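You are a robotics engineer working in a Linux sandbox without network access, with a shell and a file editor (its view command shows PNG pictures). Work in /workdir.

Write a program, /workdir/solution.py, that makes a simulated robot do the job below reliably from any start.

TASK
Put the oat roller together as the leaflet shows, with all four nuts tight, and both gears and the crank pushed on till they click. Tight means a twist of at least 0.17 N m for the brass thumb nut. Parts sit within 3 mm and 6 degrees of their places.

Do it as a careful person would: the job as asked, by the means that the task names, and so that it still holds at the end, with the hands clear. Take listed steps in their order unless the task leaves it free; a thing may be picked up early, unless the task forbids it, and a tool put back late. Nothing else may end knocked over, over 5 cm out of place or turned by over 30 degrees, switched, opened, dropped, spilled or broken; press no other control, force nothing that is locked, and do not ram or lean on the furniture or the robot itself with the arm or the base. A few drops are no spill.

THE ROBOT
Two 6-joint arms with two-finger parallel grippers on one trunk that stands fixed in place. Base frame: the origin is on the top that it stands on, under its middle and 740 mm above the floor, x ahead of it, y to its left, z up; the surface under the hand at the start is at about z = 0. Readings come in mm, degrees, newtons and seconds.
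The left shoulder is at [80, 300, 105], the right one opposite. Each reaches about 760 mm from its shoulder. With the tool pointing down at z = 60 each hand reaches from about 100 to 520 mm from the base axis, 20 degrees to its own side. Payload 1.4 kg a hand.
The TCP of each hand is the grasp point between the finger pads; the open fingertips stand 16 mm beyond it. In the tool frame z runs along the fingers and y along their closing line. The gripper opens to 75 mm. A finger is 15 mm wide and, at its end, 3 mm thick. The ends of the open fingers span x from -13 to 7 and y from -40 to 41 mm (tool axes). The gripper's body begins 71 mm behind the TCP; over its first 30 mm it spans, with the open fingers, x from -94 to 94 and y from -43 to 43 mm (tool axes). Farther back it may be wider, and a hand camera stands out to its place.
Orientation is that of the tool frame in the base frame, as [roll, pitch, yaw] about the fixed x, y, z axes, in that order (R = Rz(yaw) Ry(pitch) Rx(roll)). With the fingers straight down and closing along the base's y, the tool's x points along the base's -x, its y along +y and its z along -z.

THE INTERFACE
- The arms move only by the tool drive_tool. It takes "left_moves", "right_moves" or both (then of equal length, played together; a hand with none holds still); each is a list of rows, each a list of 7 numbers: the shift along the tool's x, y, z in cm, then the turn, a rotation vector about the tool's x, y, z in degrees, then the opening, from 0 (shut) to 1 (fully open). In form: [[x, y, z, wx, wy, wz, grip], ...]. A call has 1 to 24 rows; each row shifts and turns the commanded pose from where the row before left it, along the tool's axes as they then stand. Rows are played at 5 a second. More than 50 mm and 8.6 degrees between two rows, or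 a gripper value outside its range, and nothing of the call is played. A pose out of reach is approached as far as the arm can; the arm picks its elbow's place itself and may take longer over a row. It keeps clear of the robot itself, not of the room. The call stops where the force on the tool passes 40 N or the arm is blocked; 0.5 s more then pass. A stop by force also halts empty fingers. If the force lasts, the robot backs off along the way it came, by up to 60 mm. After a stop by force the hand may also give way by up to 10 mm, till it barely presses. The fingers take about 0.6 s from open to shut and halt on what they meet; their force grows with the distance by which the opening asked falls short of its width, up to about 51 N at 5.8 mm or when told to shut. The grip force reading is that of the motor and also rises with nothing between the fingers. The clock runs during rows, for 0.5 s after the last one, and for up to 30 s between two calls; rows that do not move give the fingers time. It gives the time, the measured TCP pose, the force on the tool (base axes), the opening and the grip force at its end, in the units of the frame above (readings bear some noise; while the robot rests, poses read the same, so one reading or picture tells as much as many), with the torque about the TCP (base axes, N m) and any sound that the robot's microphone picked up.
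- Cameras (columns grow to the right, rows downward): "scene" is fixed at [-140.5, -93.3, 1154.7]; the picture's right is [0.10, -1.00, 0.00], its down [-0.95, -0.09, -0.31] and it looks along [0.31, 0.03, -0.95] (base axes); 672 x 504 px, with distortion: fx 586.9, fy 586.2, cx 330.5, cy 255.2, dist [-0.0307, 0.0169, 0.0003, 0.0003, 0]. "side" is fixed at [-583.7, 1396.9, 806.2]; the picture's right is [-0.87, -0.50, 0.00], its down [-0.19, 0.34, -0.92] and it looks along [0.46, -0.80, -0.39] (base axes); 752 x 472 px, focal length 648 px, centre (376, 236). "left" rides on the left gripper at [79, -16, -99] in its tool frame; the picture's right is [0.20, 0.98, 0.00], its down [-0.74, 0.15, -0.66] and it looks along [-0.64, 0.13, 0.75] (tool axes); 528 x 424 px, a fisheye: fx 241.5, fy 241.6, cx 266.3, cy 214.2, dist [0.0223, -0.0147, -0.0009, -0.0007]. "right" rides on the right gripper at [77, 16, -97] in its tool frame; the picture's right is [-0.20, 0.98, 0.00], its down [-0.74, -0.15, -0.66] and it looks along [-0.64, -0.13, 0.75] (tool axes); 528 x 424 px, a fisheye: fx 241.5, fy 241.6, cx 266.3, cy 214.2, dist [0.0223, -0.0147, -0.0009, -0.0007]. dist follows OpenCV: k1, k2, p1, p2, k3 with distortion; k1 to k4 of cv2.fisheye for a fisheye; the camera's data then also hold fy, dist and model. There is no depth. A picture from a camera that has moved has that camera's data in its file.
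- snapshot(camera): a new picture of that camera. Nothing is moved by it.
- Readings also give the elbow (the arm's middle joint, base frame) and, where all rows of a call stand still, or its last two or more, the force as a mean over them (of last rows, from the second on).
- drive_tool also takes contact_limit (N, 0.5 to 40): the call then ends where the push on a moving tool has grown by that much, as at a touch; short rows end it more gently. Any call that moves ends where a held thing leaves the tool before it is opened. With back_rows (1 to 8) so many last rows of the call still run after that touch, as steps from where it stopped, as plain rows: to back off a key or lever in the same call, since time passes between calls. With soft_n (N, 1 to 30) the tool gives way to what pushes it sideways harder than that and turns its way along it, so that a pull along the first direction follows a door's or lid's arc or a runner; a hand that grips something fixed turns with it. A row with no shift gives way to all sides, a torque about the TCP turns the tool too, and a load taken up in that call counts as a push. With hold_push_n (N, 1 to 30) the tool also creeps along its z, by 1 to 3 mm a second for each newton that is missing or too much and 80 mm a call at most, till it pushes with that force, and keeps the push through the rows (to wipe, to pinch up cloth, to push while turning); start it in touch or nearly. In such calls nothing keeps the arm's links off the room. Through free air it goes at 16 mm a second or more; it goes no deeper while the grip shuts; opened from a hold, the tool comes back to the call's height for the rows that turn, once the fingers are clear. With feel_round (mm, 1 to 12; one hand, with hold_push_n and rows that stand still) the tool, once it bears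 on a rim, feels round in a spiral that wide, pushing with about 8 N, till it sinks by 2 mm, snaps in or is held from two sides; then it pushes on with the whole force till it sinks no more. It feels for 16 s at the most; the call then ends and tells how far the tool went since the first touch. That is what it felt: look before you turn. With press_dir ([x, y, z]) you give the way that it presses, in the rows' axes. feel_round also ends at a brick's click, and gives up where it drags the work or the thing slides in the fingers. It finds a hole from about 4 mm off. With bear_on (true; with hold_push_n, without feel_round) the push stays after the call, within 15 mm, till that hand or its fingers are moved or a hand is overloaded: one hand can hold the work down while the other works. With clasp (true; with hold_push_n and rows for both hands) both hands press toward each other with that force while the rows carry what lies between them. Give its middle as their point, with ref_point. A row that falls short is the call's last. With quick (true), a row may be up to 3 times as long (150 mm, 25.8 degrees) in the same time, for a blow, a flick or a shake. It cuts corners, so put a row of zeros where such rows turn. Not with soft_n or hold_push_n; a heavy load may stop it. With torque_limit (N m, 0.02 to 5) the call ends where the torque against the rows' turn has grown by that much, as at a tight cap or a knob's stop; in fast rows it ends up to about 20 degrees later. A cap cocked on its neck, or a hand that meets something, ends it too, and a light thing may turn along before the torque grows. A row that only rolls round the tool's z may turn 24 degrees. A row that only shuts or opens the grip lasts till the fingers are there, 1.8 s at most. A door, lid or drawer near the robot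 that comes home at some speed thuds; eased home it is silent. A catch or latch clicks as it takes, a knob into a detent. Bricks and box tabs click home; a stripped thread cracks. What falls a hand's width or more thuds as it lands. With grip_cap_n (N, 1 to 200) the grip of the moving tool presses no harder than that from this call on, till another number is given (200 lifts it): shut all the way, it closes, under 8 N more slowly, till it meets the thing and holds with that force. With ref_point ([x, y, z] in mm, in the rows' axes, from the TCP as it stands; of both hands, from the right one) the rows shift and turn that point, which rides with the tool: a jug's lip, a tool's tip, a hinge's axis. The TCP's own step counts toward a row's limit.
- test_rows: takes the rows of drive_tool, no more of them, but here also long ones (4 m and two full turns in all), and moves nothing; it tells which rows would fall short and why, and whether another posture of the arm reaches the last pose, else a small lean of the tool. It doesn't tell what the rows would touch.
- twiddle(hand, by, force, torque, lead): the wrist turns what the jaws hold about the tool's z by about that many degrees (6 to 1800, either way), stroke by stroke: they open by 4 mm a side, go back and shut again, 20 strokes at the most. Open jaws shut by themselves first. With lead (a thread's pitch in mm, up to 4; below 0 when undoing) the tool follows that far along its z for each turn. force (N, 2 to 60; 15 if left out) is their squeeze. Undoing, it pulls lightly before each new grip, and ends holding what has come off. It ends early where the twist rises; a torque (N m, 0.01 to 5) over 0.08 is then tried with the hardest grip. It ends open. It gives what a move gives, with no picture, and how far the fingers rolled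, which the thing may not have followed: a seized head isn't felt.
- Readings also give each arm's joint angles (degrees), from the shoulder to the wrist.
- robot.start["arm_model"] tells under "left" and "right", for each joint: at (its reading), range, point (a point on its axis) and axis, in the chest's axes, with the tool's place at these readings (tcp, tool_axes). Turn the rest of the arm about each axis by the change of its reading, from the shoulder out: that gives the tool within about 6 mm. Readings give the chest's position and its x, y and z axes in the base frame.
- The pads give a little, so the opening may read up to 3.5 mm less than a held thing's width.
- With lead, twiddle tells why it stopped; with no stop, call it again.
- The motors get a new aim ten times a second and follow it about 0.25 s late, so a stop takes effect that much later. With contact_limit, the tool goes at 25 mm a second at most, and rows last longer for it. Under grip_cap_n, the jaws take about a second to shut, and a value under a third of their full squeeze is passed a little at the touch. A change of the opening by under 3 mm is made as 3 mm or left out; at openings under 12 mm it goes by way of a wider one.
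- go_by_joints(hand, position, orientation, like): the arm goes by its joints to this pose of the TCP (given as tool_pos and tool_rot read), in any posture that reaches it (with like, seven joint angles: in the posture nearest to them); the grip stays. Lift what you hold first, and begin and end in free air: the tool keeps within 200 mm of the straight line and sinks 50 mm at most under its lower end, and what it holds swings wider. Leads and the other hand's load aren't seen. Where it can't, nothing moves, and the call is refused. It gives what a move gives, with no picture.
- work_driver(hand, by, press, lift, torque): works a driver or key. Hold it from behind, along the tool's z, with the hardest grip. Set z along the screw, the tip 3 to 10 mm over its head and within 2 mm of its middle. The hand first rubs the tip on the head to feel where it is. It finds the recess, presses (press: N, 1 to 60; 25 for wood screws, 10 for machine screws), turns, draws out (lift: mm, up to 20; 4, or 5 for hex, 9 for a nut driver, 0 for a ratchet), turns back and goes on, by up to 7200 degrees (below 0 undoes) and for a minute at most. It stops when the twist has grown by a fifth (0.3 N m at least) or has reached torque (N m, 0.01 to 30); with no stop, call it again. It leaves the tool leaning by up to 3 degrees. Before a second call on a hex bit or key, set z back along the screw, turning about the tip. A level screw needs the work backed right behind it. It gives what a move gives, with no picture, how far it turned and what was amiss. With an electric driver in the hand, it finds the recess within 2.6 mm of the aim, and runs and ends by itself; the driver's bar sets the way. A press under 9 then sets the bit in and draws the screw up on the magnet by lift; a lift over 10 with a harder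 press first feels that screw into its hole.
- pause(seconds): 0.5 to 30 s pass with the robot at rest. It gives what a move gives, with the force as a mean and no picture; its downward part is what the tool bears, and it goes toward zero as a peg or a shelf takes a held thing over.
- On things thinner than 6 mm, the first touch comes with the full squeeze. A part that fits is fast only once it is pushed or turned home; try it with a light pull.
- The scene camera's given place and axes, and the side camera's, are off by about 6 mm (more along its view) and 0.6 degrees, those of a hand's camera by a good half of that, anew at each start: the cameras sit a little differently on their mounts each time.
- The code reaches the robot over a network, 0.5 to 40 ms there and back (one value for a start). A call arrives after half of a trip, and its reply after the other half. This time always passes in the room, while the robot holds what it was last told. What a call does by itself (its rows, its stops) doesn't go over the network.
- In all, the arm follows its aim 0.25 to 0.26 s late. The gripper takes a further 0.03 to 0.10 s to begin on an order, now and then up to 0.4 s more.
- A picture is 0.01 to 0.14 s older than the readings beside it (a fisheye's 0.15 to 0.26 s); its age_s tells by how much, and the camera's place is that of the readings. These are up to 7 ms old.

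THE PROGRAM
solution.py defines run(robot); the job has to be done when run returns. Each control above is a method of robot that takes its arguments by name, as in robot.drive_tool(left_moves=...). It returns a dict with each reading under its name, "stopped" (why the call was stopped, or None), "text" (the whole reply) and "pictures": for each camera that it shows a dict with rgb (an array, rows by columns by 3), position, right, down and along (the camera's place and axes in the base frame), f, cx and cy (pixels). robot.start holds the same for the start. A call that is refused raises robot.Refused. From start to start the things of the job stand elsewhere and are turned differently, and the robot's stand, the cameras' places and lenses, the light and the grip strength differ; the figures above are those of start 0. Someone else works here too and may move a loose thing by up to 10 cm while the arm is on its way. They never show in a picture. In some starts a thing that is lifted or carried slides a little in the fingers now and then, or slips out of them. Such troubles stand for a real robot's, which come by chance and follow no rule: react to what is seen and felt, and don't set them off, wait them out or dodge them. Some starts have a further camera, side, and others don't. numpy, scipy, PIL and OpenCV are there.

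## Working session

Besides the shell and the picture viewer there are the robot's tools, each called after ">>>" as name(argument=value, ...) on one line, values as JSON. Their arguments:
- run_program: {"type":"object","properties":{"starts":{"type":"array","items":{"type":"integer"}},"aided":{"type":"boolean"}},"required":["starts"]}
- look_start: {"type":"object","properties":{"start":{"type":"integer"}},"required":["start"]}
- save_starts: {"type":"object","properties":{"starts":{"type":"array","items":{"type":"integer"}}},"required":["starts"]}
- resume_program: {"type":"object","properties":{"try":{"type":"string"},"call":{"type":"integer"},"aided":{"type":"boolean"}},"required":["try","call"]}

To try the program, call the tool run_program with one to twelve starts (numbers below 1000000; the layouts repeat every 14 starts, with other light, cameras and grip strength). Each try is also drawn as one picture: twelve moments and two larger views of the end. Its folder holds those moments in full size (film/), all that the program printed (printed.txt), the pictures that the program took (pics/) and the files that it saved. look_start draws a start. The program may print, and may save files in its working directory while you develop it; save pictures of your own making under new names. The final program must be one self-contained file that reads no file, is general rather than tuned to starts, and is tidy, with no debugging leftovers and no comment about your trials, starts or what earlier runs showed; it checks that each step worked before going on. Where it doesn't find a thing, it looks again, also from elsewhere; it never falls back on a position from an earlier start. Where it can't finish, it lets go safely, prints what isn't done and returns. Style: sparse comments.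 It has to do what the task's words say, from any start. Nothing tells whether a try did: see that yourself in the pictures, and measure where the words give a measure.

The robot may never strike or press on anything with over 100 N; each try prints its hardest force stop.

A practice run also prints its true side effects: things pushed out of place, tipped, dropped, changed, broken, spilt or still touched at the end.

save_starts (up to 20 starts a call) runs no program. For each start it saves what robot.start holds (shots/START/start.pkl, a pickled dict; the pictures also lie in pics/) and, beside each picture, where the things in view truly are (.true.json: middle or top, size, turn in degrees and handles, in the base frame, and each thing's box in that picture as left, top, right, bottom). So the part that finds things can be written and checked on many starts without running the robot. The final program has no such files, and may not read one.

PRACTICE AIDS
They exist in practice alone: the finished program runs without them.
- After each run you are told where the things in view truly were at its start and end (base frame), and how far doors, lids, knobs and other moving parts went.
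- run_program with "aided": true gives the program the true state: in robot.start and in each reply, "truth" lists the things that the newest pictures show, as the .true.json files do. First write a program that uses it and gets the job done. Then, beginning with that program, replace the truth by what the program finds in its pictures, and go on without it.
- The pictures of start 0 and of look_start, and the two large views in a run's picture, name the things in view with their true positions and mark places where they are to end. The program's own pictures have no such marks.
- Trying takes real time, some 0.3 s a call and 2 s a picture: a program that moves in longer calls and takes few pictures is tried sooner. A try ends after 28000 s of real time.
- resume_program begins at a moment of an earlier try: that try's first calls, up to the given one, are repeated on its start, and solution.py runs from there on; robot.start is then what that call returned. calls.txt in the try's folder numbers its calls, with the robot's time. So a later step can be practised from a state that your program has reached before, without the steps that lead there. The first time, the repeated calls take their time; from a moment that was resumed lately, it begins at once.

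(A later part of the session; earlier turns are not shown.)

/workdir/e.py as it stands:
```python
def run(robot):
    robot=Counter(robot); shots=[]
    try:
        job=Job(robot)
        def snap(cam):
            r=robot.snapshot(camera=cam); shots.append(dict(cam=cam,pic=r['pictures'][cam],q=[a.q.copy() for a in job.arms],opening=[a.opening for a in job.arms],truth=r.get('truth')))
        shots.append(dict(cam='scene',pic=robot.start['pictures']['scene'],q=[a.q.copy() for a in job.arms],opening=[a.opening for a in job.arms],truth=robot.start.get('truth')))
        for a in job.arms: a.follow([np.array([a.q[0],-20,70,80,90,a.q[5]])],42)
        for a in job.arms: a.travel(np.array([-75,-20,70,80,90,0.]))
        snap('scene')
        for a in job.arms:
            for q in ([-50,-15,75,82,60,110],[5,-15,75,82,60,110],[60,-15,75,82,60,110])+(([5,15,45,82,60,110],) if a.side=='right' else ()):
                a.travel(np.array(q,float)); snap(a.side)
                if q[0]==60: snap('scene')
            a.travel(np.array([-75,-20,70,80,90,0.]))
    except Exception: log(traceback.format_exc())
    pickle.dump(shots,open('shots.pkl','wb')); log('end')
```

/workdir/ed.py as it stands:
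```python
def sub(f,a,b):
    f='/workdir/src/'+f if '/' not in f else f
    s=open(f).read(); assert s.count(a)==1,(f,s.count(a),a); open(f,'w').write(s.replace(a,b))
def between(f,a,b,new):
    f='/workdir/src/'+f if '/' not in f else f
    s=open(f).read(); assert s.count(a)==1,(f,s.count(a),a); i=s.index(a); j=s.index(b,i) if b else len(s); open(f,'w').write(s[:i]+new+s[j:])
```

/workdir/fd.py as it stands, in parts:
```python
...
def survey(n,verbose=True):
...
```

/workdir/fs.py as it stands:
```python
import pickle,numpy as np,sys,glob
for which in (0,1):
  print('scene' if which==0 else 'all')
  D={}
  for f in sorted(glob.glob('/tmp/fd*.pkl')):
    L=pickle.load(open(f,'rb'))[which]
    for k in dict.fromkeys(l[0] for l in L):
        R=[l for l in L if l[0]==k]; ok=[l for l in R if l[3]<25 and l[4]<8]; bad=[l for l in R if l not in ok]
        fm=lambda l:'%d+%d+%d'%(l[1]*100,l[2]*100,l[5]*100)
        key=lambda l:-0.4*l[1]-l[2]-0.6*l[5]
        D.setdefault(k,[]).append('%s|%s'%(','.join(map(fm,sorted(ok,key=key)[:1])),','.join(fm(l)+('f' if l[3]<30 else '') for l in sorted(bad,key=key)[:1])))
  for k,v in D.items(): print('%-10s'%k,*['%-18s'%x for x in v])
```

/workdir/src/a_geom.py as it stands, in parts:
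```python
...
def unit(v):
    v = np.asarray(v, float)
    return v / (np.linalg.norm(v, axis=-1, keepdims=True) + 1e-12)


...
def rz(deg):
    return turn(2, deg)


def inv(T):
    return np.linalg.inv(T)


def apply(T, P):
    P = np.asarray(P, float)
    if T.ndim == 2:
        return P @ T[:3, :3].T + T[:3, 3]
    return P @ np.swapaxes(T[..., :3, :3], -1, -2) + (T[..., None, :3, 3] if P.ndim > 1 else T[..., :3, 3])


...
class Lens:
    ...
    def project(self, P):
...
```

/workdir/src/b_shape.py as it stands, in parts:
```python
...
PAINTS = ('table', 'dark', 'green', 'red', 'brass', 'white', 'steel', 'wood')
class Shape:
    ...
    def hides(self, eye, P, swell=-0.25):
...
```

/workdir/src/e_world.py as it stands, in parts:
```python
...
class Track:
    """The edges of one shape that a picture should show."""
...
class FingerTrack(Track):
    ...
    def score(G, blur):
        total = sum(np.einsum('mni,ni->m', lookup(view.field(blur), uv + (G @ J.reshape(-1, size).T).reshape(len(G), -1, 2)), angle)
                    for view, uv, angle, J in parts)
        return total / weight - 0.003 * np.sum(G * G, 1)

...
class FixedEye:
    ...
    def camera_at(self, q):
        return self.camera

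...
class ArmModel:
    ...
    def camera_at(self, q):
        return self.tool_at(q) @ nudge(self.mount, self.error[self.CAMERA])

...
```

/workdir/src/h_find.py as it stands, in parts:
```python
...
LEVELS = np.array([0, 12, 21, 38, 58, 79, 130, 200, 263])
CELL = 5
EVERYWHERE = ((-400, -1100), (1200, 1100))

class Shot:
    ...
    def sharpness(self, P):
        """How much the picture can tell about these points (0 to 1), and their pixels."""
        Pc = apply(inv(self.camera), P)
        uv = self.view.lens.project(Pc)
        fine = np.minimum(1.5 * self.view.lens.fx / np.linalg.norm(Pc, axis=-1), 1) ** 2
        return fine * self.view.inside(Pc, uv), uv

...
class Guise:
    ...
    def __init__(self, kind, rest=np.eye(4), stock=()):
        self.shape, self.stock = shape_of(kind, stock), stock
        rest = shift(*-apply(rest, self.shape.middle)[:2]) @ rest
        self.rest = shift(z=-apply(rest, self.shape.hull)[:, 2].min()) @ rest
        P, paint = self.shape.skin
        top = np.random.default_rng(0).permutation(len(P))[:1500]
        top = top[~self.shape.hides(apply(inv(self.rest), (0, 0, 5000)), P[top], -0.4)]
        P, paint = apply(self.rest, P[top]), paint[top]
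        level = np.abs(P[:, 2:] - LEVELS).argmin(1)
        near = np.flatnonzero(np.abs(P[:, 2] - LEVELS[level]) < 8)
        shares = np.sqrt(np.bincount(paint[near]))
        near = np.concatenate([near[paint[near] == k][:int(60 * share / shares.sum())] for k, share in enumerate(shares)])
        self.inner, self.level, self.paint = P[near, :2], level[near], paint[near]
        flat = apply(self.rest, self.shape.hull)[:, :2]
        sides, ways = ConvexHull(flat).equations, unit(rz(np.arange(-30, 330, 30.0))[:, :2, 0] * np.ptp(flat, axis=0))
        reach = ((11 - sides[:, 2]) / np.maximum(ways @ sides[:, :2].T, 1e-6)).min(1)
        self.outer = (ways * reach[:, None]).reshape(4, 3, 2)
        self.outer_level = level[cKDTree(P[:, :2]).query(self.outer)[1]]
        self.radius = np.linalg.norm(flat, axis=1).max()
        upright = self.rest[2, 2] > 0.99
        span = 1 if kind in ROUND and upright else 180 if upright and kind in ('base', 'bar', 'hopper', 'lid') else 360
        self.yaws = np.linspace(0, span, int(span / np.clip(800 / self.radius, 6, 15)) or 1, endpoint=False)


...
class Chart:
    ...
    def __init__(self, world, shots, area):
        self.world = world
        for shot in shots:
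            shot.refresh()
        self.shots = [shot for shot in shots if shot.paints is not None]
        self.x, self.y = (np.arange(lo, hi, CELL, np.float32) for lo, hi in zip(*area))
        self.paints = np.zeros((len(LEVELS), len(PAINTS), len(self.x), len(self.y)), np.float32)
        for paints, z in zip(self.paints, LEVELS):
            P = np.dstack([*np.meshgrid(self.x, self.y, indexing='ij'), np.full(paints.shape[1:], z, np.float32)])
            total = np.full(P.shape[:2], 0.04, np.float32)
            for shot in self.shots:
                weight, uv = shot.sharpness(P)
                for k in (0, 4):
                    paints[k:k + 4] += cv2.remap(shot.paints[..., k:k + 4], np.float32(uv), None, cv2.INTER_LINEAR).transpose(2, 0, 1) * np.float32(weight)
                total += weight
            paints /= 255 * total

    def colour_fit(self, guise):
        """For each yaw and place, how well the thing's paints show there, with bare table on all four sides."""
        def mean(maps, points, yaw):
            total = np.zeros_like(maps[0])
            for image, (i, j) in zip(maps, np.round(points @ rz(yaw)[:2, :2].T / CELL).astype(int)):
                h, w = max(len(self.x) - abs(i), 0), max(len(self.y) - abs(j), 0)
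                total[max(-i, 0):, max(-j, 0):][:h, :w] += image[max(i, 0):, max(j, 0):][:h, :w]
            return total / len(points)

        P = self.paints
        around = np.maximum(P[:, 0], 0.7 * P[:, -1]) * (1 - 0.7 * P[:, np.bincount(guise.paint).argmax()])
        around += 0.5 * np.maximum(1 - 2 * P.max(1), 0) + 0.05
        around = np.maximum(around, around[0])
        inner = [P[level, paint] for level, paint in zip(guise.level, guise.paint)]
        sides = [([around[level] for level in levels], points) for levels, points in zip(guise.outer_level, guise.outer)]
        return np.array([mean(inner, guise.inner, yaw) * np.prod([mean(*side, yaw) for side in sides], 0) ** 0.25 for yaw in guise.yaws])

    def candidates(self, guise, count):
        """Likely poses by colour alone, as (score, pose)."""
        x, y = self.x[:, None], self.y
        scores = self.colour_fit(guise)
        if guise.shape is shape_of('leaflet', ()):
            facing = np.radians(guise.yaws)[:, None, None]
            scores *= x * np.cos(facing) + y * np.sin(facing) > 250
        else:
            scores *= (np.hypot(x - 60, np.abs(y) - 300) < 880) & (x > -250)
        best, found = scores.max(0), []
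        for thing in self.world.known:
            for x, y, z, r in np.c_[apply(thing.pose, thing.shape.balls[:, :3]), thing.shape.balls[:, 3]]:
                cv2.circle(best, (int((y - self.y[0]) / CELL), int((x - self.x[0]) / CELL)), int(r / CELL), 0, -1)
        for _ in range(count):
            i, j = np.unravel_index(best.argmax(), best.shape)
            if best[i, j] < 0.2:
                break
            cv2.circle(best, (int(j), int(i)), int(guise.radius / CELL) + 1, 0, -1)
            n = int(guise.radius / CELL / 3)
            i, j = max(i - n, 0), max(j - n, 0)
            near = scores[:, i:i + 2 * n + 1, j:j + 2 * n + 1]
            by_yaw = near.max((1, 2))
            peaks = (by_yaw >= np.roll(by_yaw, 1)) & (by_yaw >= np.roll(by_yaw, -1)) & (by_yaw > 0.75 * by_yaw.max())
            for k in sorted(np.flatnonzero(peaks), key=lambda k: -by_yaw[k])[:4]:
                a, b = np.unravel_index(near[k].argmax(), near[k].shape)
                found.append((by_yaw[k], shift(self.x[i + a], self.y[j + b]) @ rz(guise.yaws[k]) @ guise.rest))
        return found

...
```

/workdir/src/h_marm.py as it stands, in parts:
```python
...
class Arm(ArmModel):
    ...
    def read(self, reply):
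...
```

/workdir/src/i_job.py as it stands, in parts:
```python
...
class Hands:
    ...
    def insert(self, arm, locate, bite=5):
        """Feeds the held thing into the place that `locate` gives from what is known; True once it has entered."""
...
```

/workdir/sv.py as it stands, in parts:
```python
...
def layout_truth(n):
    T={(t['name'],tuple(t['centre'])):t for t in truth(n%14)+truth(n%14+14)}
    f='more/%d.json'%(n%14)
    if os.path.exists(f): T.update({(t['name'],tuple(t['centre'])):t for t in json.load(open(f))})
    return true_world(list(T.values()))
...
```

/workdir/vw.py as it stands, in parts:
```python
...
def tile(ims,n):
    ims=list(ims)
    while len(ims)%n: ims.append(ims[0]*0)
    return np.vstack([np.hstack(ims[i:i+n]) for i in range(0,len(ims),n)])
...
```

```bash
cd /workdir && cat dev.py tr.py m3.py m4.py | head -120; ls more; ls /tmp/fd*.pkl
```

```text
import glob,pickle,time,json,sys
for f in sorted(glob.glob('/workdir/src/*.py')): exec(compile(open(f).read(),f,'exec'))
from tr import *
np.set_printoptions(suppress=True,linewidth=200,precision=2)
exec(open('/workdir/truthpose.py').read())
def T_of(o,s): return pose(Rotation.from_euler('xyz',o[s+'_tool_rot'],degrees=True).as_matrix(),o[s+'_tool_pos'])
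def tile(ims,n):
    ims=list(ims)
    while len(ims)%n: ims.append(ims[0]*0)
    return np.vstack([np.hstack(ims[i:i+n]) for i in range(0,len(ims),n)])
def gam(im,g=0.7): return (255*(im/255.)**g).astype(np.uint8)
import json,glob,pickle,numpy as np
def truth(i):
    T={}
    for f in glob.glob(f'shots/{i}/pics/*.true.json'):
        for t in json.load(open(f))['things']:
            T[(t['name'],tuple(t['centre']))]=t
    return sorted(T.values(),key=lambda t:t['name'])
def start(i): return pickle.load(open(f'shots/{i}/start.pkl','rb'))
if __name__=='__main__':
    ab={'oat roller base':'BASE','side frame':'fr','bearing bar':'bar','fluted roller':'flu','black roller':'blk','oat hopper':'hop','hopper lid':'lid','flake box':'box','brass gear':'bg','white gear':'wg','roller crank':'crk','brass thumb nut':'nut'}
    for i in range(14):
        s=start(i)
        print(i,list(s['pictures']),'cam',s['pictures']['scene']['position'],round(s['pictures']['scene']['f']),s['pictures']['scene']['rgb'].shape[:2],s['pictures']['left']['rgb'].shape[:2],round(s['pictures']['left']['f']),s['pictures']['left'].get('model'))
        print('   ',' '.join(f"{ab.get(t['name'],t['name'])}({t['centre'][0]:.0f},{t['centre'][1]:.0f},{t['yaw']:.0f})" for t in truth(i)))
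exec(open('mock.py').read().split("if __name__")[0])
def mock_from(path):
    st=start(4); m=Mock(st); robot=Counter(m); job=restore(path,robot)
    for a in job.arms: m.T[a.side]=a.aim.copy(); m.g[a.side]=a.grip
    return job
if __name__=='__main__':
    job=mock_from('runs/018_start4/ck_lid.pkl')
    _r=Room.route
    def route(self,a,b):
        w=_r(self,a,b)
        if w is None:
            print('FAIL',a,b,self.ball_gaps(np.array([a,b])).min(1)); pickle.dump((a,b),open('/tmp/ab.pkl','wb'))
            g=self.ball_gaps(np.array([a,b])); print(np.round(g[1])); print(np.round(arm_balls(self.arm,b)[0][np.argsort(g[1])[:6]]))
            for lift,pull in product((40,90,150,230),(0,.35,1)):
                q=self.raised(b,lift,pull); Q=np.linspace(b,q,8); print(lift,pull,np.round(q),np.round(self.ball_gaps(Q).min(1)),self.ball_gaps(Q).argmin(1))
        return w
    Room.route=route
    job.gears()
exec(open('mock.py').read().split("if __name__")[0])
Mock.snapshot=lambda s,**k:{'truth':[]}
Mock.width=5.8
exec(open('e.py').read())
for n in sys.argv[1:]:
    st=start(int(n)); st['truth']=truth(int(n)); run(Mock(st))
4.json
/tmp/fd28.pkl
/tmp/fd29.pkl
/tmp/fd30.pkl
/tmp/fd35.pkl
/tmp/fd36.pkl
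/tmp/fd37.pkl
```

```bash
cd /workdir && export OMP_NUM_THREADS=1 OPENBLAS_NUM_THREADS=1 && (python3 fd.py 28 29 30 33 34 35 > /tmp/a.txt 2>&1 & python3 fd.py 36 37 38 39 40 41 > /tmp/b.txt 2>&1; wait); cat /tmp/a.txt /tmp/b.txt
```

```text
28 scene 5s bas:5/0 lea:534,154,0 lid:4/1 hop:6/0 fra:3/0 fra:5/0 cra:4/0 flu:4/0 bla:4/0 box:7/2 cra:2/1 bar:-- bar:6/0 whi:3/0 bra:4/0 nut:-- nut:4/0 nut:8/0 nut:7/0
28 all   7s bas:5/0 lea:-- lid:4/1 hop:5/1 fra:4/1 fra:4/1 cra:4/0 flu:4/0 bla:4/0 box:6/1 cra:2/1 bar:5/1 bar:4/1 whi:3/0 bra:4/0 nut:5/0 nut:6/0 nut:111/0 nut:6/0
29 scene 4s bas:17/1 lea:-- lid:18/1 hop:18/0 fra:8/179 fra:18/1 cra:16/0 flu:16/0 bla:17/0 box:21/4 cra:-- bar:-- bar:17/0 whi:-- bra:17/0 nut:52/0 nut:21/0 nut:17/0 nut:16/0
29 all   7s bas:17/1 lea:-- lid:19/0 hop:17/0 fra:8/180 fra:16/0 cra:17/0 flu:17/0 bla:17/0 box:20/3 cra:17/0 bar:394/53 bar:16/0 whi:19/0 bra:17/0 nut:53/0 nut:16/0 nut:19/0 nut:17/0
30 scene 4s bas:2/0 lea:571,-73,-4 lid:6/0 hop:9/1 fra:2/0 fra:3/0 cra:-- flu:-- bla:-- box:3/2 cra:6/2 bar:1/0 bar:4/0 whi:5/0 bra:4/0 nut:176/0 nut:6/0 nut:4/0 nut:4/0
30 all   7s bas:3/1 lea:563,-182,-4 lid:6/0 hop:7/1 fra:4/0 fra:2/0 cra:5/0 flu:5/0 bla:6/0 box:4/0 cra:6/0 bar:1/1 bar:5/0 whi:6/0 bra:4/0 nut:6/0 nut:173/0 nut:5/0 nut:5/0
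33 scene 5s bas:10/1 lea:618,209,1 lid:11/1 hop:13/2 fra:9/0 fra:12/0 cra:-- flu:-- bla:-- box:9/3 cra:11/1 bar:-- bar:12/0 whi:13/0 bra:9/0 nut:14/0 nut:158/0 nut:12/0 nut:13/0
33 all   7s bas:11/0 lea:-- lid:12/0 hop:13/0 fra:11/1 fra:10/0 cra:10/1 flu:10/1 bla:11/1 box:11/0 cra:11/0 bar:12/0 bar:12/0 whi:12/0 bra:11/0 nut:12/0 nut:14/0 nut:11/0 nut:159/0
34 scene 5s bas:21/1 lea:438,112,49 lid:22/1 hop:25/2 fra:15/0 fra:18/0 cra:-- flu:-- bla:-- box:20/2 cra:24/2 bar:18/1 bar:16/0 whi:29/0 bra:22/0 nut:22/0 nut:15/0 nut:151/0 nut:18/0
34 all   8s bas:22/0 lea:-- lid:21/1 hop:22/2 fra:16/1 fra:19/1 cra:-- flu:-- bla:-- box:-- cra:24/1 bar:18/0 bar:18/0 whi:28/0 bra:22/0 nut:15/0 nut:21/0 nut:152/0 nut:17/0
35 scene 5s bas:3/1 lea:455,208,44 lid:1/1 hop:5/0 fra:4/1 fra:6/1 cra:-- flu:-- bla:-- box:22/177 cra:2/0 bar:-- bar:7/0 whi:3/0 bra:2/0 nut:8/0 nut:6/0 nut:227/0 nut:6/0
35 all   8s bas:-- lea:-- lid:2/1 hop:5/1 fra:4/1 fra:4/0 cra:4/1 flu:5/1 bla:4/1 box:4/1 cra:3/1 bar:2/1 bar:5/1 whi:3/0 bra:4/0 nut:6/0 nut:229/0 nut:6/0 nut:5/0
36 scene 5s bas:-- lea:448,58,45 lid:15/1 hop:13/1 fra:11/0 fra:9/1 cra:-- flu:-- bla:-- box:10/1 cra:18/2 bar:10/0 bar:9/0 whi:14/0 bra:17/0 nut:13/0 nut:11/0 nut:11/0 nut:51/0
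36 all   7s bas:11/1 lea:449,59,45 lid:13/0 hop:11/0 fra:12/1 fra:11/1 cra:-- flu:-- bla:-- box:12/1 cra:16/2 bar:11/0 bar:11/0 whi:13/0 bra:16/0 nut:11/0 nut:11/0 nut:12/0 nut:51/0
37 scene 4s bas:8/1 lea:-- lid:11/1 hop:6/0 fra:8/1 fra:5/0 cra:-- flu:-- bla:-- box:6/2 cra:15/2 bar:-- bar:4/1 whi:8/0 bra:10/0 nut:148/0 nut:5/0 nut:6/0 nut:7/0
37 all   7s bas:8/1 lea:387,229,43 lid:11/1 hop:8/1 fra:4/0 fra:6/1 cra:11/2 flu:12/2 bla:10/2 box:7/2 cra:13/2 bar:3/2 bar:2/0 whi:9/0 bra:9/0 nut:6/0 nut:7/0 nut:150/0 nut:7/0
38 scene 5s bas:17/0 lea:-- lid:18/1 hop:20/1 fra:-- fra:15/1 cra:-- flu:-- bla:-- box:20/2 cra:16/2 bar:14/1 bar:18/1 whi:17/0 bra:17/0 nut:-- nut:17/0 nut:18/0 nut:128/0
38 all   7s bas:17/1 lea:-- lid:17/1 hop:20/1 fra:15/0 fra:14/1 cra:18/1 flu:18/1 bla:18/1 box:4/179 cra:17/1 bar:13/1 bar:16/0 whi:17/0 bra:17/0 nut:18/0 nut:130/0 nut:16/0 nut:16/0
39 scene 5s bas:2/0 lea:469,23,43 lid:2/0 hop:4/1 fra:12/177 fra:3/1 cra:-- flu:-- bla:-- box:17/179 cra:4/1 bar:3/1 bar:4/1 whi:5/0 bra:2/0 nut:8/0 nut:6/0 nut:6/0 nut:133/0
39 all   7s bas:3/0 lea:472,21,43 lid:2/1 hop:4/0 fra:4/1 fra:3/0 cra:4/0 flu:3/0 bla:4/0 box:3/2 cra:4/1 bar:3/0 bar:4/1 whi:5/0 bra:2/0 nut:132/0 nut:6/0 nut:7/0 nut:6/0
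40 scene 5s bas:6/1 lea:-- lid:2/0 hop:-- fra:7/0 fra:7/1 cra:-- flu:-- bla:-- box:5/1 cra:6/3 bar:-- bar:6/0 whi:4/0 bra:3/0 nut:-- nut:10/0 nut:10/0 nut:187/0
40 all   8s bas:7/0 lea:-- lid:2/0 hop:7/0 fra:5/1 fra:4/1 cra:7/1 flu:7/1 bla:7/1 box:6/2 cra:5/3 bar:7/1 bar:4/1 whi:4/0 bra:2/0 nut:8/0 nut:5/0 nut:5/0 nut:187/0
41 scene 5s bas:5/0 lea:408,238,47 lid:5/0 hop:3/0 fra:4/1 fra:4/1 cra:-- flu:-- bla:-- box:15/178 cra:6/1 bar:-- bar:-- whi:3/0 bra:6/0 nut:173/0 nut:4/0 nut:4/0 nut:5/0
41 all   10s bas:4/0 lea:-- lid:5/0 hop:5/0 fra:3/0 fra:3/0 cra:5/1 flu:5/1 bla:4/1 box:5/1 cra:6/0 bar:3/1 bar:4/1 whi:4/0 bra:5/0 nut:6/0 nut:7/0 nut:174/0 nut:4/0
```

```bash
cd /workdir && python3 fs.py | cut -c1-250; cat > /tmp/dbg.py <<'E'
exec(open('fd.py').read().split("if __name__")[0])
n=int(sys.argv[1]); W,shots,L1,L=survey(n); TR=layout_truth(n)
ims=[]
for s in shots[1:]:
    s.camera=s.eye.camera_at(s.q); im=gam(np.uint8(s.view.rgb[...,::-1]),0.7).copy()
    for t in W.known:
        tr=Track(s.view,t.shape,inv(s.camera)@t.pose,[]) if False else None
        P=apply(inv(s.camera)@t.pose,t.shape.point[::2]); P=P[unit(P)[:,2]>0.4]
        for p in s.view.lens.project(P).astype(int):
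            if 0<=p[0]<im.shape[1] and 0<=p[1]<im.shape[0]: im[p[1],p[0]]=(0,255,0)
    ims.append(cv2.resize(im,(528,424)))
cv2.imwrite('/tmp/v.png',tile(ims,3))
for k in sys.argv[2:]:
    for l in L:
        if l[0]==k: print(k,np.round(l[1:],2))
E
export OMP_NUM_THREADS=1; python3 /tmp/dbg.py 34 box cradle leaflet
```

```text
scene
base       56+50+74|45+27+30  47+44+73|39+26+34f 38+47+64|38+27+32  53+40+73|45+9+0f   49+34+70|40+7+0    37+39+71|40+24+28  |36+13+0           64+46+78|48+3+0f   46+50+78|43+11+0f  58+38+70|45+19+20f 56+38+76|43+29+34f 54+45+87|43+21+43f
leaflet    |27+58+69          |33+17+31          |44+78+95          |39+64+95          |40+76+96          |39+60+81          |45+58+80          |31+27+50          |39+33+60          |34+65+93          |35+25+40          |36+52+78         
lid        67+53+84|61+32+45f 69+61+88|58+46+53f 71+57+85|65+38+50f 63+55+78|57+36+57f 66+59+79|66+35+48f 64+61+86|58+45+49f 70+51+82|63+30+52f 74+71+87|66+45+45f 67+55+88|61+36+50f 77+54+90|64+36+41f 59+66+86|53+43+49f 74+51+88|67+23+44f
hopper     68+39+77|41+88+0   73+37+79|66+25+48f 64+34+59|64+25+37f 74+31+71|67+26+31f 60+35+57|56+15+40f 76+37+81|65+22+48f 69+28+68|64+23+47f 77+50+78|67+24+39f 69+53+68|59+31+46f 75+41+76|49+83+0   |63+13+0           81+35+74|65+25+34f
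frame      72+32+84|77+25+68f 69+37+87|70+25+76f 68+41+80|71+26+60f 62+38+80|72+20+69f 78+37+80|71+29+57f 71+34+83|64+32+69f 70+30+74|72+20+61f 70+38+76|72+33+61f 64+41+79|61+26+51f 73+34+85|78+24+71f 69+34+86|65+24+78f 67+33+82|69+20+61f
cradle     47+28+74|43+20+69f 56+26+78|44+23+74f 45+28+70|40+14+0   47+27+61|39+19+60f |44+22+63f         |41+31+68f         43+17+64|42+17+62f 57+24+61|51+23+61f 48+29+68|47+26+71f 49+25+69|48+21+65f 47+11+0|42+25+67f  57+25+64|50+27+62f
box        59+44+81|57+44+78f 55+37+58|51+34+40  57+43+76|56+38+54f 62+30+58|59+10+0   58+42+48|58+22+32  |57+35+65f         68+40+81|58+36+55f 57+37+82|46+34+80f 65+40+57|61+36+60f 61+30+49|57+38+70f 64+42+56|62+34+51f 66+41+61|62+43+73f
crank      63+49+76|55+31+30  |50+28+27          60+37+65|48+16+37f 52+38+63|51+27+37  69+44+69|56+17+40f 71+44+65|47+30+35  70+40+62|40+20+42  59+47+74|52+28+33  68+38+74|56+20+31f 69+42+63|54+36+25  68+47+76|54+39+34  62+46+64|52+28+34 
bar        61+45+84|56+19+17  71+38+84|57+34+43  69+40+82|61+25+34  64+33+84|72+24+32  58+43+76|56+19+33  64+36+92|63+15+36f 71+36+89|58+25+47  58+31+75|58+22+58  72+44+75|66+25+34  70+27+76|58+34+34  63+41+76|58+28+41f 60+29+43|57+32+37 
white gear 76+52+85|56+19+17  |55+25+39          65+55+76|60+33+44  59+48+78|52+25+37  |79+49+82f         65+62+95|48+22+39  84+46+81|53+21+34  79+57+95|52+18+28  78+59+93|54+34+32  76+52+76|54+0+0    76+47+87|56+36+45  66+56+78|48+9+0   
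brass gear 80+58+91|72+45+47  60+58+93|75+42+48  63+59+77|73+48+43  71+55+80|69+43+57  81+50+84|61+48+54  73+55+86|70+42+51  55+47+83|69+41+40  61+62+89|54+43+48  79+61+93|63+46+50  82+59+91|45+54+51  70+41+84|66+44+53  80+59+94|57+42+43 
nut        83+47+85|46+6+0    84+39+84|72+38+40  80+53+87|74+34+85  78+46+85|73+39+72  82+51+87|75+50+80  83+51+86|74+46+83  82+40+79|80+46+88  83+49+78|69+39+76  86+53+71|79+56+82  83+42+85|78+46+83  81+42+83|83+45+88  63+47+73|57+28+71 
all
base       53+46+76|41+2+0f   45+40+76|40+25+37  47+36+71|34+11+0   47+37+75|43+8+0f   47+34+72|39+16+18  |38+29+29          50+42+70|36+10+0   52+41+72|41+3+0f   50+39+74|41+13+0f  55+41+74|40+23+17  55+43+79|38+21+21  46+44+76|40+10+0  
leaflet    |31+27+54          |36+23+38          |35+38+66          |30+25+51          |33+14+0           |33+27+50          |37+54+86          |40+55+84          |35+19+37          |32+48+81          |41+34+32          |37+27+38         
lid        65+57+86|62+22+31f 72+57+87|27+39+45f 71+59+84|67+41+48f 72+56+87|65+33+51f 62+56+80|65+35+50f 64+56+85|59+43+54f 67+53+80|59+27+44f 69+65+85|60+34+47f 68+55+88|61+35+52f 77+53+89|66+33+50f 58+57+86|51+35+35f 66+52+88|62+25+47f
hopper     56+38+74|54+28+40f 62+33+68|57+23+35f 64+33+62|61+26+42f 63+38+68|58+25+43f 59+37+60|54+24+35f 67+37+70|59+22+36f 73+30+57|66+25+36f 67+46+67|59+14+0f  67+37+63|56+23+39f 69+38+70|65+12+0f  62+34+67|61+28+45f 60+33+61|54+23+30f
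frame      64+32+84|62+22+64f 66+35+82|57+23+72f 67+38+81|63+27+67f 54+30+82|53+23+64f 69+39+80|57+28+65f 57+37+84|56+28+65f 57+38+77|67+27+61f 59+37+77|63+23+58f 63+35+81|57+24+67f 64+42+83|59+28+69f 55+39+81|54+22+49f 60+45+80|58+33+62f
cradle     45+29+72|41+25+69f 50+26+71|43+26+68f 47+26+66|39+23+63f 49+26+63|40+23+60f |45+17+23          48+28+65|41+14+0f  45+19+59|40+13+0   50+26+61|44+26+57f 47+29+67|41+26+66f 48+23+68|44+19+64f 50+25+64|45+21+62f 51+26+61|48+26+60f
box        53+42+74|50+40+68f 47+34+56|44+29+38  56+37+73|50+29+66f 52+39+80|54+6+0f   |54+20+29          50+39+75|53+9+0    49+46+67|47+43+62f 50+41+73|43+37+69f |51+37+70f         49+40+59|47+41+54f 63+42+56|59+45+52f 45+38+68|46+37+65f
crank      62+43+73|48+34+28  56+45+66|44+29+34  59+42+70|47+25+37  51+45+66|51+22+39f 64+44+69|50+26+27  68+40+64|41+25+35  66+38+63|43+22+41  59+42+73|49+22+26  62+39+73|52+20+37f 67+40+66|56+30+31  61+38+67|47+23+28  53+43+64|47+24+36 
bar        63+38+79|50+18+26  58+31+81|55+32+36  69+37+81|61+26+26  64+31+79|59+24+31  67+38+77|54+15+36  64+39+79|57+12+0   74+39+83|57+14+0   60+33+78|61+10+0   68+36+81|63+25+34  68+33+74|64+17+23  70+30+78|55+24+26  58+41+76|50+31+41 
white gear 73+54+85|50+10+0   72+53+84|49+8+0    64+55+81|51+11+0   62+54+89|50+26+38  |75+45+81f         68+58+92|48+26+31  77+45+80|52+15+25  78+55+89|53+11+0   82+54+89|51+24+29  74+47+79|49+14+0   73+41+87|58+26+31  73+59+86|50+26+20 
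brass gear 79+54+87|66+41+42  60+51+85|60+36+51  63+60+77|67+43+48  70+46+84|65+36+59  54+48+81|65+40+53  66+49+83|69+43+48  58+46+70|71+43+44  72+58+80|55+46+46  78+57+88|61+40+50  76+55+83|51+36+47  64+37+66|62+40+56  67+60+81|65+38+43 
nut        76+45+70|54+39+83  67+36+81|62+32+56  80+46+85|72+37+87  72+39+78|78+41+77  83+49+80|80+43+75  80+46+79|70+36+78  79+42+71|79+48+78  72+54+77|71+49+72  76+50+78|75+40+82  81+45+72|59+35+79  76+42+76|81+42+77  68+38+74|71+32+78 
34 scene 5s bas:21/1 lea:438,112,49 lid:22/1 hop:25/2 fra:15/0 fra:18/0 cra:-- flu:-- bla:-- box:20/2 cra:24/2 bar:18/1 bar:16/0 whi:29/0 bra:22/0 nut:22/0 nut:15/0 nut:151/0 nut:18/0
34 all   7s bas:22/0 lea:-- lid:21/1 hop:22/2 fra:16/1 fra:19/1 cra:-- flu:-- bla:-- box:-- cra:24/1 bar:18/0 bar:18/0 whi:28/0 bra:22/0 nut:15/0 nut:21/0 nut:152/0 nut:17/0
box [  0.58  -0.06 510.35  57.88   0.   856.82 -90.68 134.12]
box [  0.57  -0.04 496.33 135.85   0.   852.58 -81.97 -32.15]
box [  0.55  -0.01   4.92  93.44   0.   364.16  48.19  98.56]
box [   0.52    0.05   23.47   49.23    0.    368.97   20.05 -118.77]
box [  0.52   0.07  46.69 150.53   0.   358.13   6.9   41.47]
box [  0.51   0.01  15.51  90.17   0.   394.15  53.26 -77.83]
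box [   0.54    0.21  613.03  177.      0.3   434.92 -554.04   15.  ]
box [   0.52    0.2   610.22  162.43    0.28  433.74 -552.01   29.57]
box [   0.48    0.11  597.81   44.82    0.    444.   -553.33 -123.18]
box [   0.43    0.04  591.76  104.59    0.    465.44 -535.91   87.41]
cradle [   0.47    0.12  665.02  107.31    0.   -157.7  -316.97   45.31]
cradle [   0.45    0.08  659.69   18.11    0.   -153.5  -321.5   -43.89]
cradle [   0.44    0.13  665.17   15.05    0.   -157.43 -315.56  -46.95]
cradle [   0.41    0.15  660.9    74.62    0.   -154.45 -320.5  -136.62]
cradle [   0.46    0.06  434.75   25.06    0.    140.76 -781.77  -36.94]
cradle [   0.45    0.07  430.37   72.31    0.    145.7  -780.91 -134.31]
cradle [   0.43    0.02  433.8    26.5     0.    151.12 -792.68  -88.5 ]
cradle [   0.4     0.02  430.69   38.44    0.    139.38 -773.51  -23.56]
cradle [   0.46    0.07  788.31    9.04    0.   -253.55 -217.7   -52.96]
cradle [   0.46   -0.    767.77   78.16    0.   -231.99 -219.14   16.16]
cradle [   0.43    0.09  805.77   16.29    0.   -267.78 -206.27  -45.71]
cradle [   0.43    0.12  774.1   106.38    0.   -242.53 -228.5    44.38]
cradle [   0.45    0.07  772.19  172.21    0.   -241.09 -230.08  125.79]
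cradle [   0.45    0.12  773.98   71.52    0.   -242.76 -229.43 -133.52]
cradle [   0.43    0.08  783.37  159.44    0.   -249.93 -221.97  138.56]
cradle [   0.43   -0.01  780.03  138.59    0.   -242.8  -213.18   76.59]
cradle [   0.45    0.17  641.71   73.33    0.23 -138.63 -334.81 -135.33]
cradle [   0.42    0.09  660.35  161.33    0.   -154.04 -321.04  136.67]
cradle [   0.42    0.12  657.92   17.92    0.   -151.91 -322.39  -44.08]
cradle [   0.42    0.09  675.11  110.04    0.   -166.56 -311.4    48.04]
cradle [   0.45    0.06  495.36  162.96    0.     -3.08 -622.38  135.04]
cradle [   0.43    0.02  479.4   168.48    0.     21.23 -650.88  106.48]
cradle [   0.36    0.07  488.68  104.4     0.      2.19 -615.45   42.4 ]
cradle [   0.36    0.04  484.23   95.82    0.     14.01 -643.62 -157.82]
leaflet [  0.37   0.05 999.   999.     0.   547.42 174.6  101.09]
leaflet [  0.35   0.01 999.   999.     0.   373.36 307.02  -4.64]
leaflet [  0.35   0.02 999.   999.     0.   459.16 268.12 -45.11]
leaflet [  0.35   0.04 999.   999.     0.   485.43 253.41 -13.02]
leaflet [   0.35    0.07  999.    999.      0.     42.37 -642.43  -42.51]
leaflet [   0.32    0.05  999.    999.      0.     40.88 -606.48  -34.3 ]
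leaflet [   0.29    0.02  999.    999.      0.     32.76 -553.05  -67.8 ]
leaflet [   0.27    0.03  999.    999.      0.     66.12 -579.56  -82.4 ]
leaflet [   0.34   -0.01  999.    999.      0.    942.19 -727.04  -74.73]
leaflet [   0.34    0.15  999.    999.      0.    951.25 -751.42  -44.99]
leaflet [   0.32   -0.04  999.    999.      0.    881.04 -804.49   44.  ]
leaflet [   0.3    -0.01  999.    999.      0.    802.82 -845.51    6.81]
```

View /tmp/v.png

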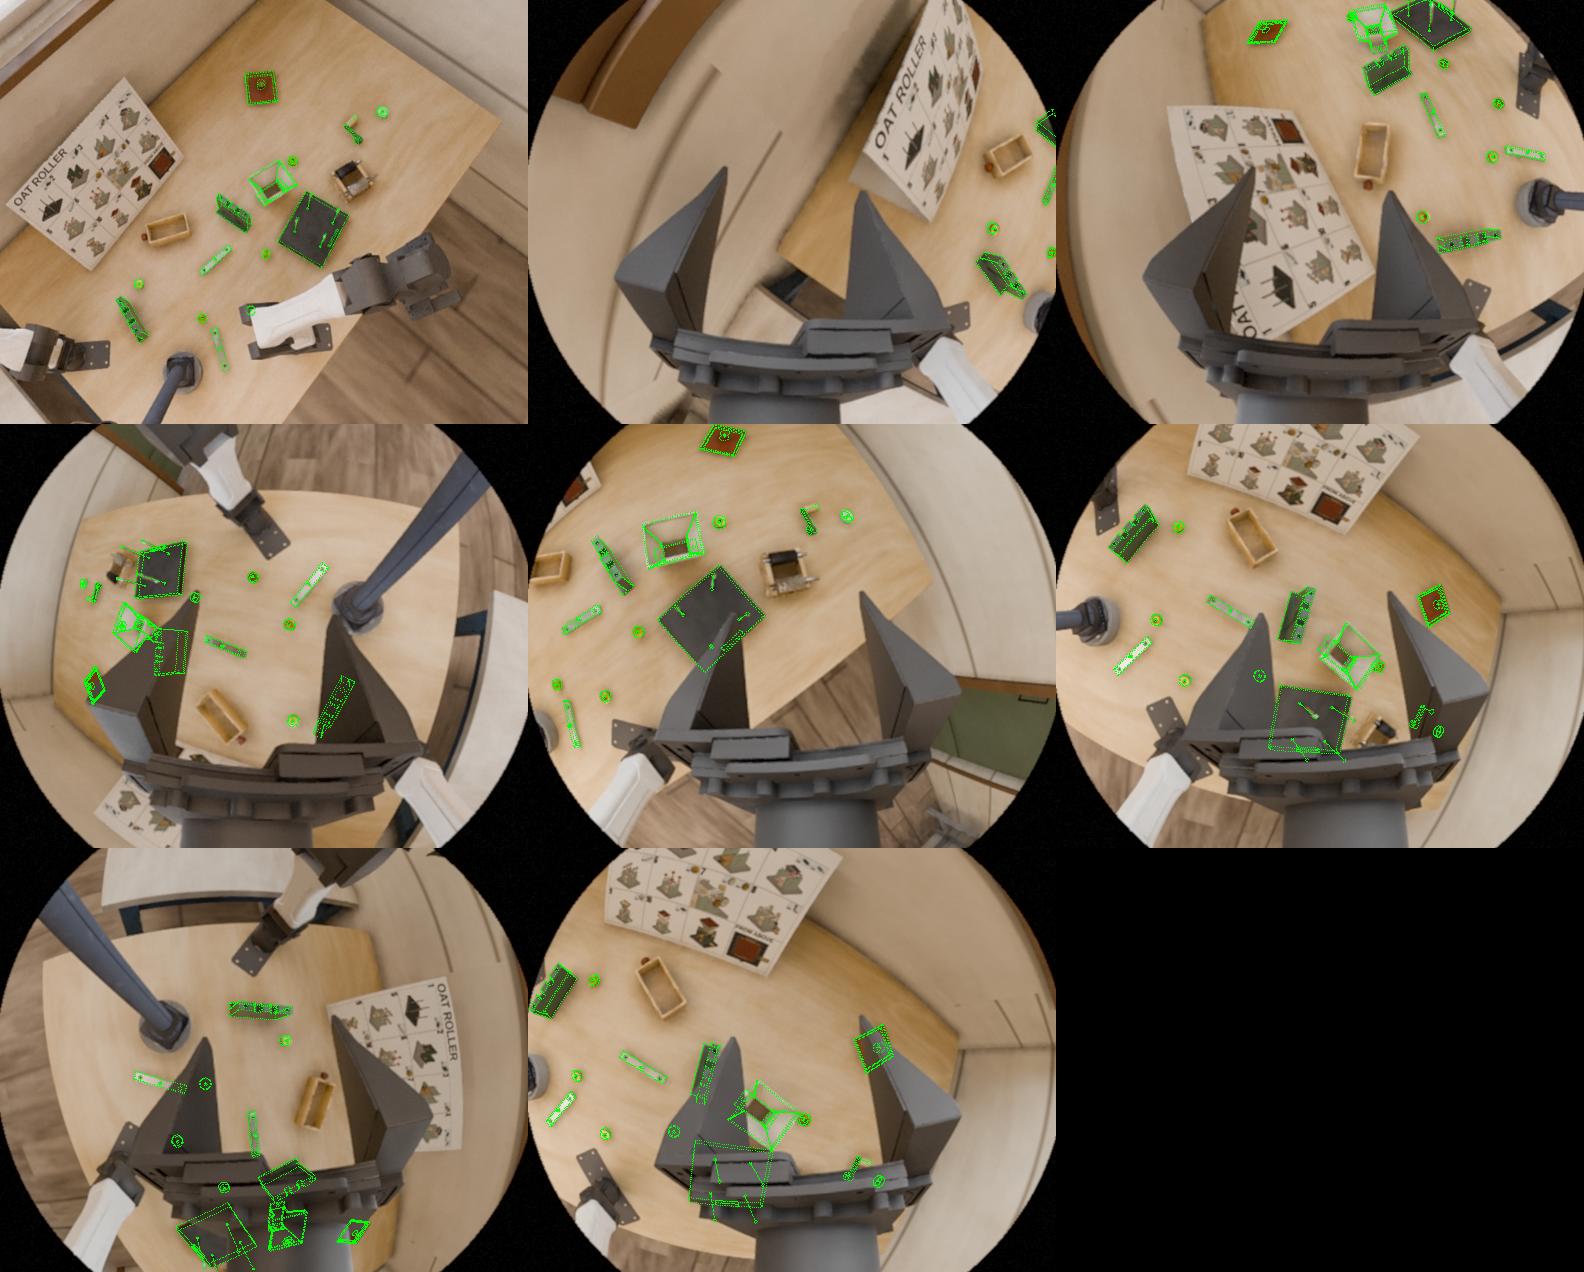

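```bash
cd /workdir && cat > /tmp/p.py <<'E'
import sys; sys.path.insert(0,'/workdir')
from ed import *
sub('h_find.py',"""        flat = apply(self.rest, self.shape.hull)[:, :2]
""","""        eye = apply(inv(self.rest), (0, 0, 5000))
        P = self.shape.edges(eye)
        P, D = (x[~self.shape.hides(eye, P)] for x in (apply(self.rest, P), self.shape.along @ self.rest[:3, :3].T))
        level = np.abs(P[:, 2:] - LEVELS).argmin(1)
        near = np.random.default_rng(0).permutation(np.flatnonzero((np.abs(P[:, 2] - LEVELS[level]) < 8) & (np.abs(D[:, 2]) < 0.1)))[:70]
        self.edge, self.edge_level, self.edge_way = P[near, :2], level[near], np.arctan2(D[near, 0], -D[near, 1])
        flat = apply(self.rest, self.shape.hull)[:, :2]
""")
between('h_find.py','''        self.paints = np.zeros((len(LEVELS)''','''    def candidates''','''        self.paints = np.zeros((len(LEVELS), len(PAINTS), len(self.x), len(self.y)), np.float32)
        self.edges = np.zeros((len(LEVELS), len(self.x), len(self.y)), np.complex64)
        for paints, edges, z in zip(self.paints, self.edges, LEVELS):
            P = np.dstack([*np.meshgrid(self.x, self.y, indexing='ij'), np.full(edges.shape, z, np.float32)])
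            total = np.full(edges.shape, 0.04, np.float32)
            for shot in self.shots:
                weight, uv = map(np.float32, shot.sharpness(P))
                for k in (0, 4):
                    paints[k:k + 4] += cv2.remap(shot.paints[..., k:k + 4], uv, None, cv2.INTER_LINEAR).transpose(2, 0, 1) * weight
                field = cv2.remap(shot.view.field(1.8), uv, None, cv2.INTER_LINEAR).view(np.complex64)[..., 0]
                across = np.sqrt(field).conj()
                across = sum((across * d).real * k for d, k in zip(np.gradient(uv.view(np.complex64)[..., 0]), (1, 1j)))
                edges += across ** 2 / (np.abs(across) ** 2 + 1e-9) * np.abs(field) * weight
                total += weight
            paints /= 255 * total
            edges /= total

    def mean(self, maps, points, yaw):
        """For each place, the mean of the maps at the points of a thing that lies there."""
        total = np.zeros((len(self.x), len(self.y)), np.float32)
        for image, (i, j) in zip(maps, np.round(points @ rz(yaw)[:2, :2].T / CELL).astype(int)):
            h, w = max(len(self.x) - abs(i), 0), max(len(self.y) - abs(j), 0)
            total[max(-i, 0):, max(-j, 0):][:h, :w] += image[max(i, 0):, max(j, 0):][:h, :w]
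        return total / len(points)

    def colour_fit(self, guise):
        """For each yaw and place, how well the thing's paints show there, with bare table on all four sides."""
        P = self.paints
        around = np.maximum(P[:, 0], 0.7 * P[:, -1]) * (1 - 0.7 * P[:, np.bincount(guise.paint).argmax()])
        around += 0.5 * np.maximum(1 - 2 * P.max(1), 0) + 0.05
        around = np.maximum(around, around[0])
        inner = [P[level, paint] for level, paint in zip(guise.level, guise.paint)]
        sides = [([around[level] for level in levels], points) for levels, points in zip(guise.outer_level, guise.outer)]
        return np.array([self.mean(inner, guise.inner, yaw) * np.prod([self.mean(*side, yaw) for side in sides], 0) ** 0.25
                         for yaw in guise.yaws])

    @lru_cache(64)
    def edges_across(self, level, sector):
        return np.ascontiguousarray((self.edges[level] * np.complex64(np.exp(-2j * np.pi * sector / 12))).real)

    def outline_fit(self, guise):
        """For each yaw and place, how well the thing's level edges show there."""
        sectors = np.round((guise.edge_way + np.radians(guise.yaws)[:, None]) * 12 / np.pi).astype(int) % 12
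        return np.array([self.mean(map(self.edges_across, guise.edge_level, row), guise.edge, yaw) for row, yaw in zip(sectors, guise.yaws)])

''')
sub('h_find.py','''        """Likely poses by colour alone, as (score, pose)."""''','''        """Likely poses, each with its colour score."""''')
sub('h_find.py',"""        scores = self.colour_fit(guise)
""","""        colours = self.colour_fit(guise)
        scores = colours * (self.outline_fit(guise) + 0.1)
""")
sub('h_find.py',"best[i, j] < 0.2:","best[i, j] < 0.05:")
sub('h_find.py',"found.append((by_yaw[k], shift","found.append((colours[k, i + a, j + b], shift")
sub('h_find.py',"EVERYWHERE = ((-400, -1100), (1200, 1100))","EVERYWHERE = ((-300, -1050), (1100, 1050))")
E
python3 /tmp/p.py; export OMP_NUM_THREADS=1 OPENBLAS_NUM_THREADS=1 && (python3 fd.py 28 29 30 33 34 35 > /tmp/a.txt 2>&1 & python3 fd.py 36 37 38 39 40 41 > /tmp/b.txt 2>&1; wait); cat /tmp/a.txt /tmp/b.txt | sed -E 's/ (lid|hop|fra|cra|flu|bla|box|bar|whi|bra|nut|bas):[0-2]?[0-9]\/[0-5]\b//g'
```

```text
28 scene 7s lea:534,154,0 nut:111/0
28 all   9s lea:535,154,0 nut:111/0
29 scene 8s lea:722,192,-40 cra:-- flu:-- bla:-- whi:-- nut:52/0
29 all   12s lea:-- bar:386/53 nut:53/0
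30 scene 6s lea:571,-73,-4 cra:-- flu:-- bla:-- nut:176/0
30 all   9s lea:571,-72,-4 nut:173/0
33 scene 6s lea:618,209,1 cra:-- flu:-- bla:-- bar:-- nut:158/0
33 all   8s lea:618,210,1 nut:159/0
34 scene 5s lea:438,111,49 cra:-- flu:-- bla:-- nut:151/0
34 all   8s lea:439,111,49 cra:-- flu:-- bla:-- nut:152/0
35 scene 6s lea:455,207,44 box:23/178 bar:-- nut:227/0
35 all   9s lea:457,207,45 nut:229/0
36 scene 7s bas:-- lea:447,57,45 cra:-- flu:-- bla:-- nut:51/0
36 all   8s lea:449,59,45 cra:-- flu:-- bla:-- nut:51/0
37 scene 6s lea:384,227,44 cra:-- flu:-- bla:-- nut:148/0
37 all   9s lea:387,229,43 nut:150/0
38 scene 7s lea:499,127,49 nut:128/0
38 all   9s lea:501,127,49 nut:130/0
39 scene 6s lea:470,22,43 cra:-- flu:-- bla:-- nut:133/0
39 all   8s lea:472,21,43 nut:131/0
40 scene 5s lea:412,144,45 cra:-- flu:-- bla:-- nut:187/0
40 all   9s lea:422,145,45 nut:186/0
41 scene 6s lea:409,238,47 cra:-- flu:-- bla:-- bar:--
41 all   8s lea:409,239,46 nut:174/0
```

```bash
cd /workdir && export OMP_NUM_THREADS=1; (python3 /tmp/dbg.py 36 cradle | awk '$4>0.1 || NR<3' | cut -c1-200 > /tmp/a.txt; cp /tmp/v.png /tmp/v36.png) ; python3 /tmp/dbg.py 29 bar leaflet| cut -c1-200; cat /tmp/a.txt
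```

```text
29 scene 8s bas:17/0 lea:722,192,-40 lid:18/0 hop:18/0 fra:18/1 fra:18/1 cra:-- flu:-- bla:-- box:19/0 cra:15/1 bar:15/1 bar:18/0 whi:-- bra:17/0 nut:52/0 nut:21/0 nut:17/0 nut:16/0
29 all   9s bas:18/0 lea:-- lid:19/0 hop:18/1 fra:17/0 fra:18/0 cra:18/1 flu:18/1 bla:19/1 box:19/1 cra:17/0 bar:386/53 bar:17/0 whi:21/0 bra:18/0 nut:53/0 nut:20/0 nut:16/0 nut:17/0
bar [  0.6    0.31  16.78   0.04   0.82 573.35 198.94  47.96]
bar [  0.5    0.35 386.04  52.74   0.35 149.34 851.71 134.26]
bar [   0.41    0.32  692.91   78.98    0.32  423.24 -467.79  149.02]
bar [  0.47   0.26 316.57  37.42   0.28 151.85 775.6   44.42]
leaflet [  0.28   0.24 999.   999.     0.45 647.31 102.59 -39.95]
leaflet [   0.22    0.22  999.    999.      0.29  392.91 -512.57  -44.56]
leaflet [   0.22    0.3   999.    999.      0.24  640.56 -256.41  -44.27]
36 scene 7s bas:-- lea:447,57,45 lid:14/1 hop:13/1 fra:12/0 fra:9/0 cra:-- flu:-- bla:-- box:10/0 cra:18/2 bar:9/0 bar:10/0 whi:14/0 bra:17/0 nut:13/0 nut:11/0 nut:11/0 nut:51/0
36 all   9s bas:11/0 lea:449,59,45 lid:13/0 hop:12/1 fra:12/0 fra:11/1 cra:-- flu:-- bla:-- box:12/0 cra:16/2 bar:10/0 bar:11/0 whi:13/0 bra:16/0 nut:11/0 nut:11/0 nut:12/0 nut:51/0
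cradle [   0.46    0.2    11.35    0.45    0.6   427.77 -499.21  -64.55]
cradle [  0.37   0.13 521.57  46.2    0.   290.4   -7.68 -18.8 ]
cradle [   0.32    0.12  525.3    47.26    0.    289.6    -4.04 -112.26]
cradle [   0.31    0.18  670.97   71.74    0.17 -208.8  -302.31 -136.74]
cradle [  0.34   0.13 528.69 137.01   0.   278.19  -3.78  72.01]
cradle [  0.36   0.12 522.63  42.73   0.   288.82  -7.03 -22.27]
cradle [   0.39    0.22   11.25  179.37    0.57  428.21 -499.26  115.63]
cradle [   0.35    0.22   12.64    0.04    0.58  427.44 -497.95  -64.96]
cradle [   0.35    0.11   21.95   79.4     0.    411.96 -496.71   14.4 ]
cradle [   0.41    0.11  695.96  105.59    0.   -228.33 -282.04   40.59]
cradle [   0.25    0.17  702.66   66.84    0.23 -234.23 -278.6  -131.84]
```

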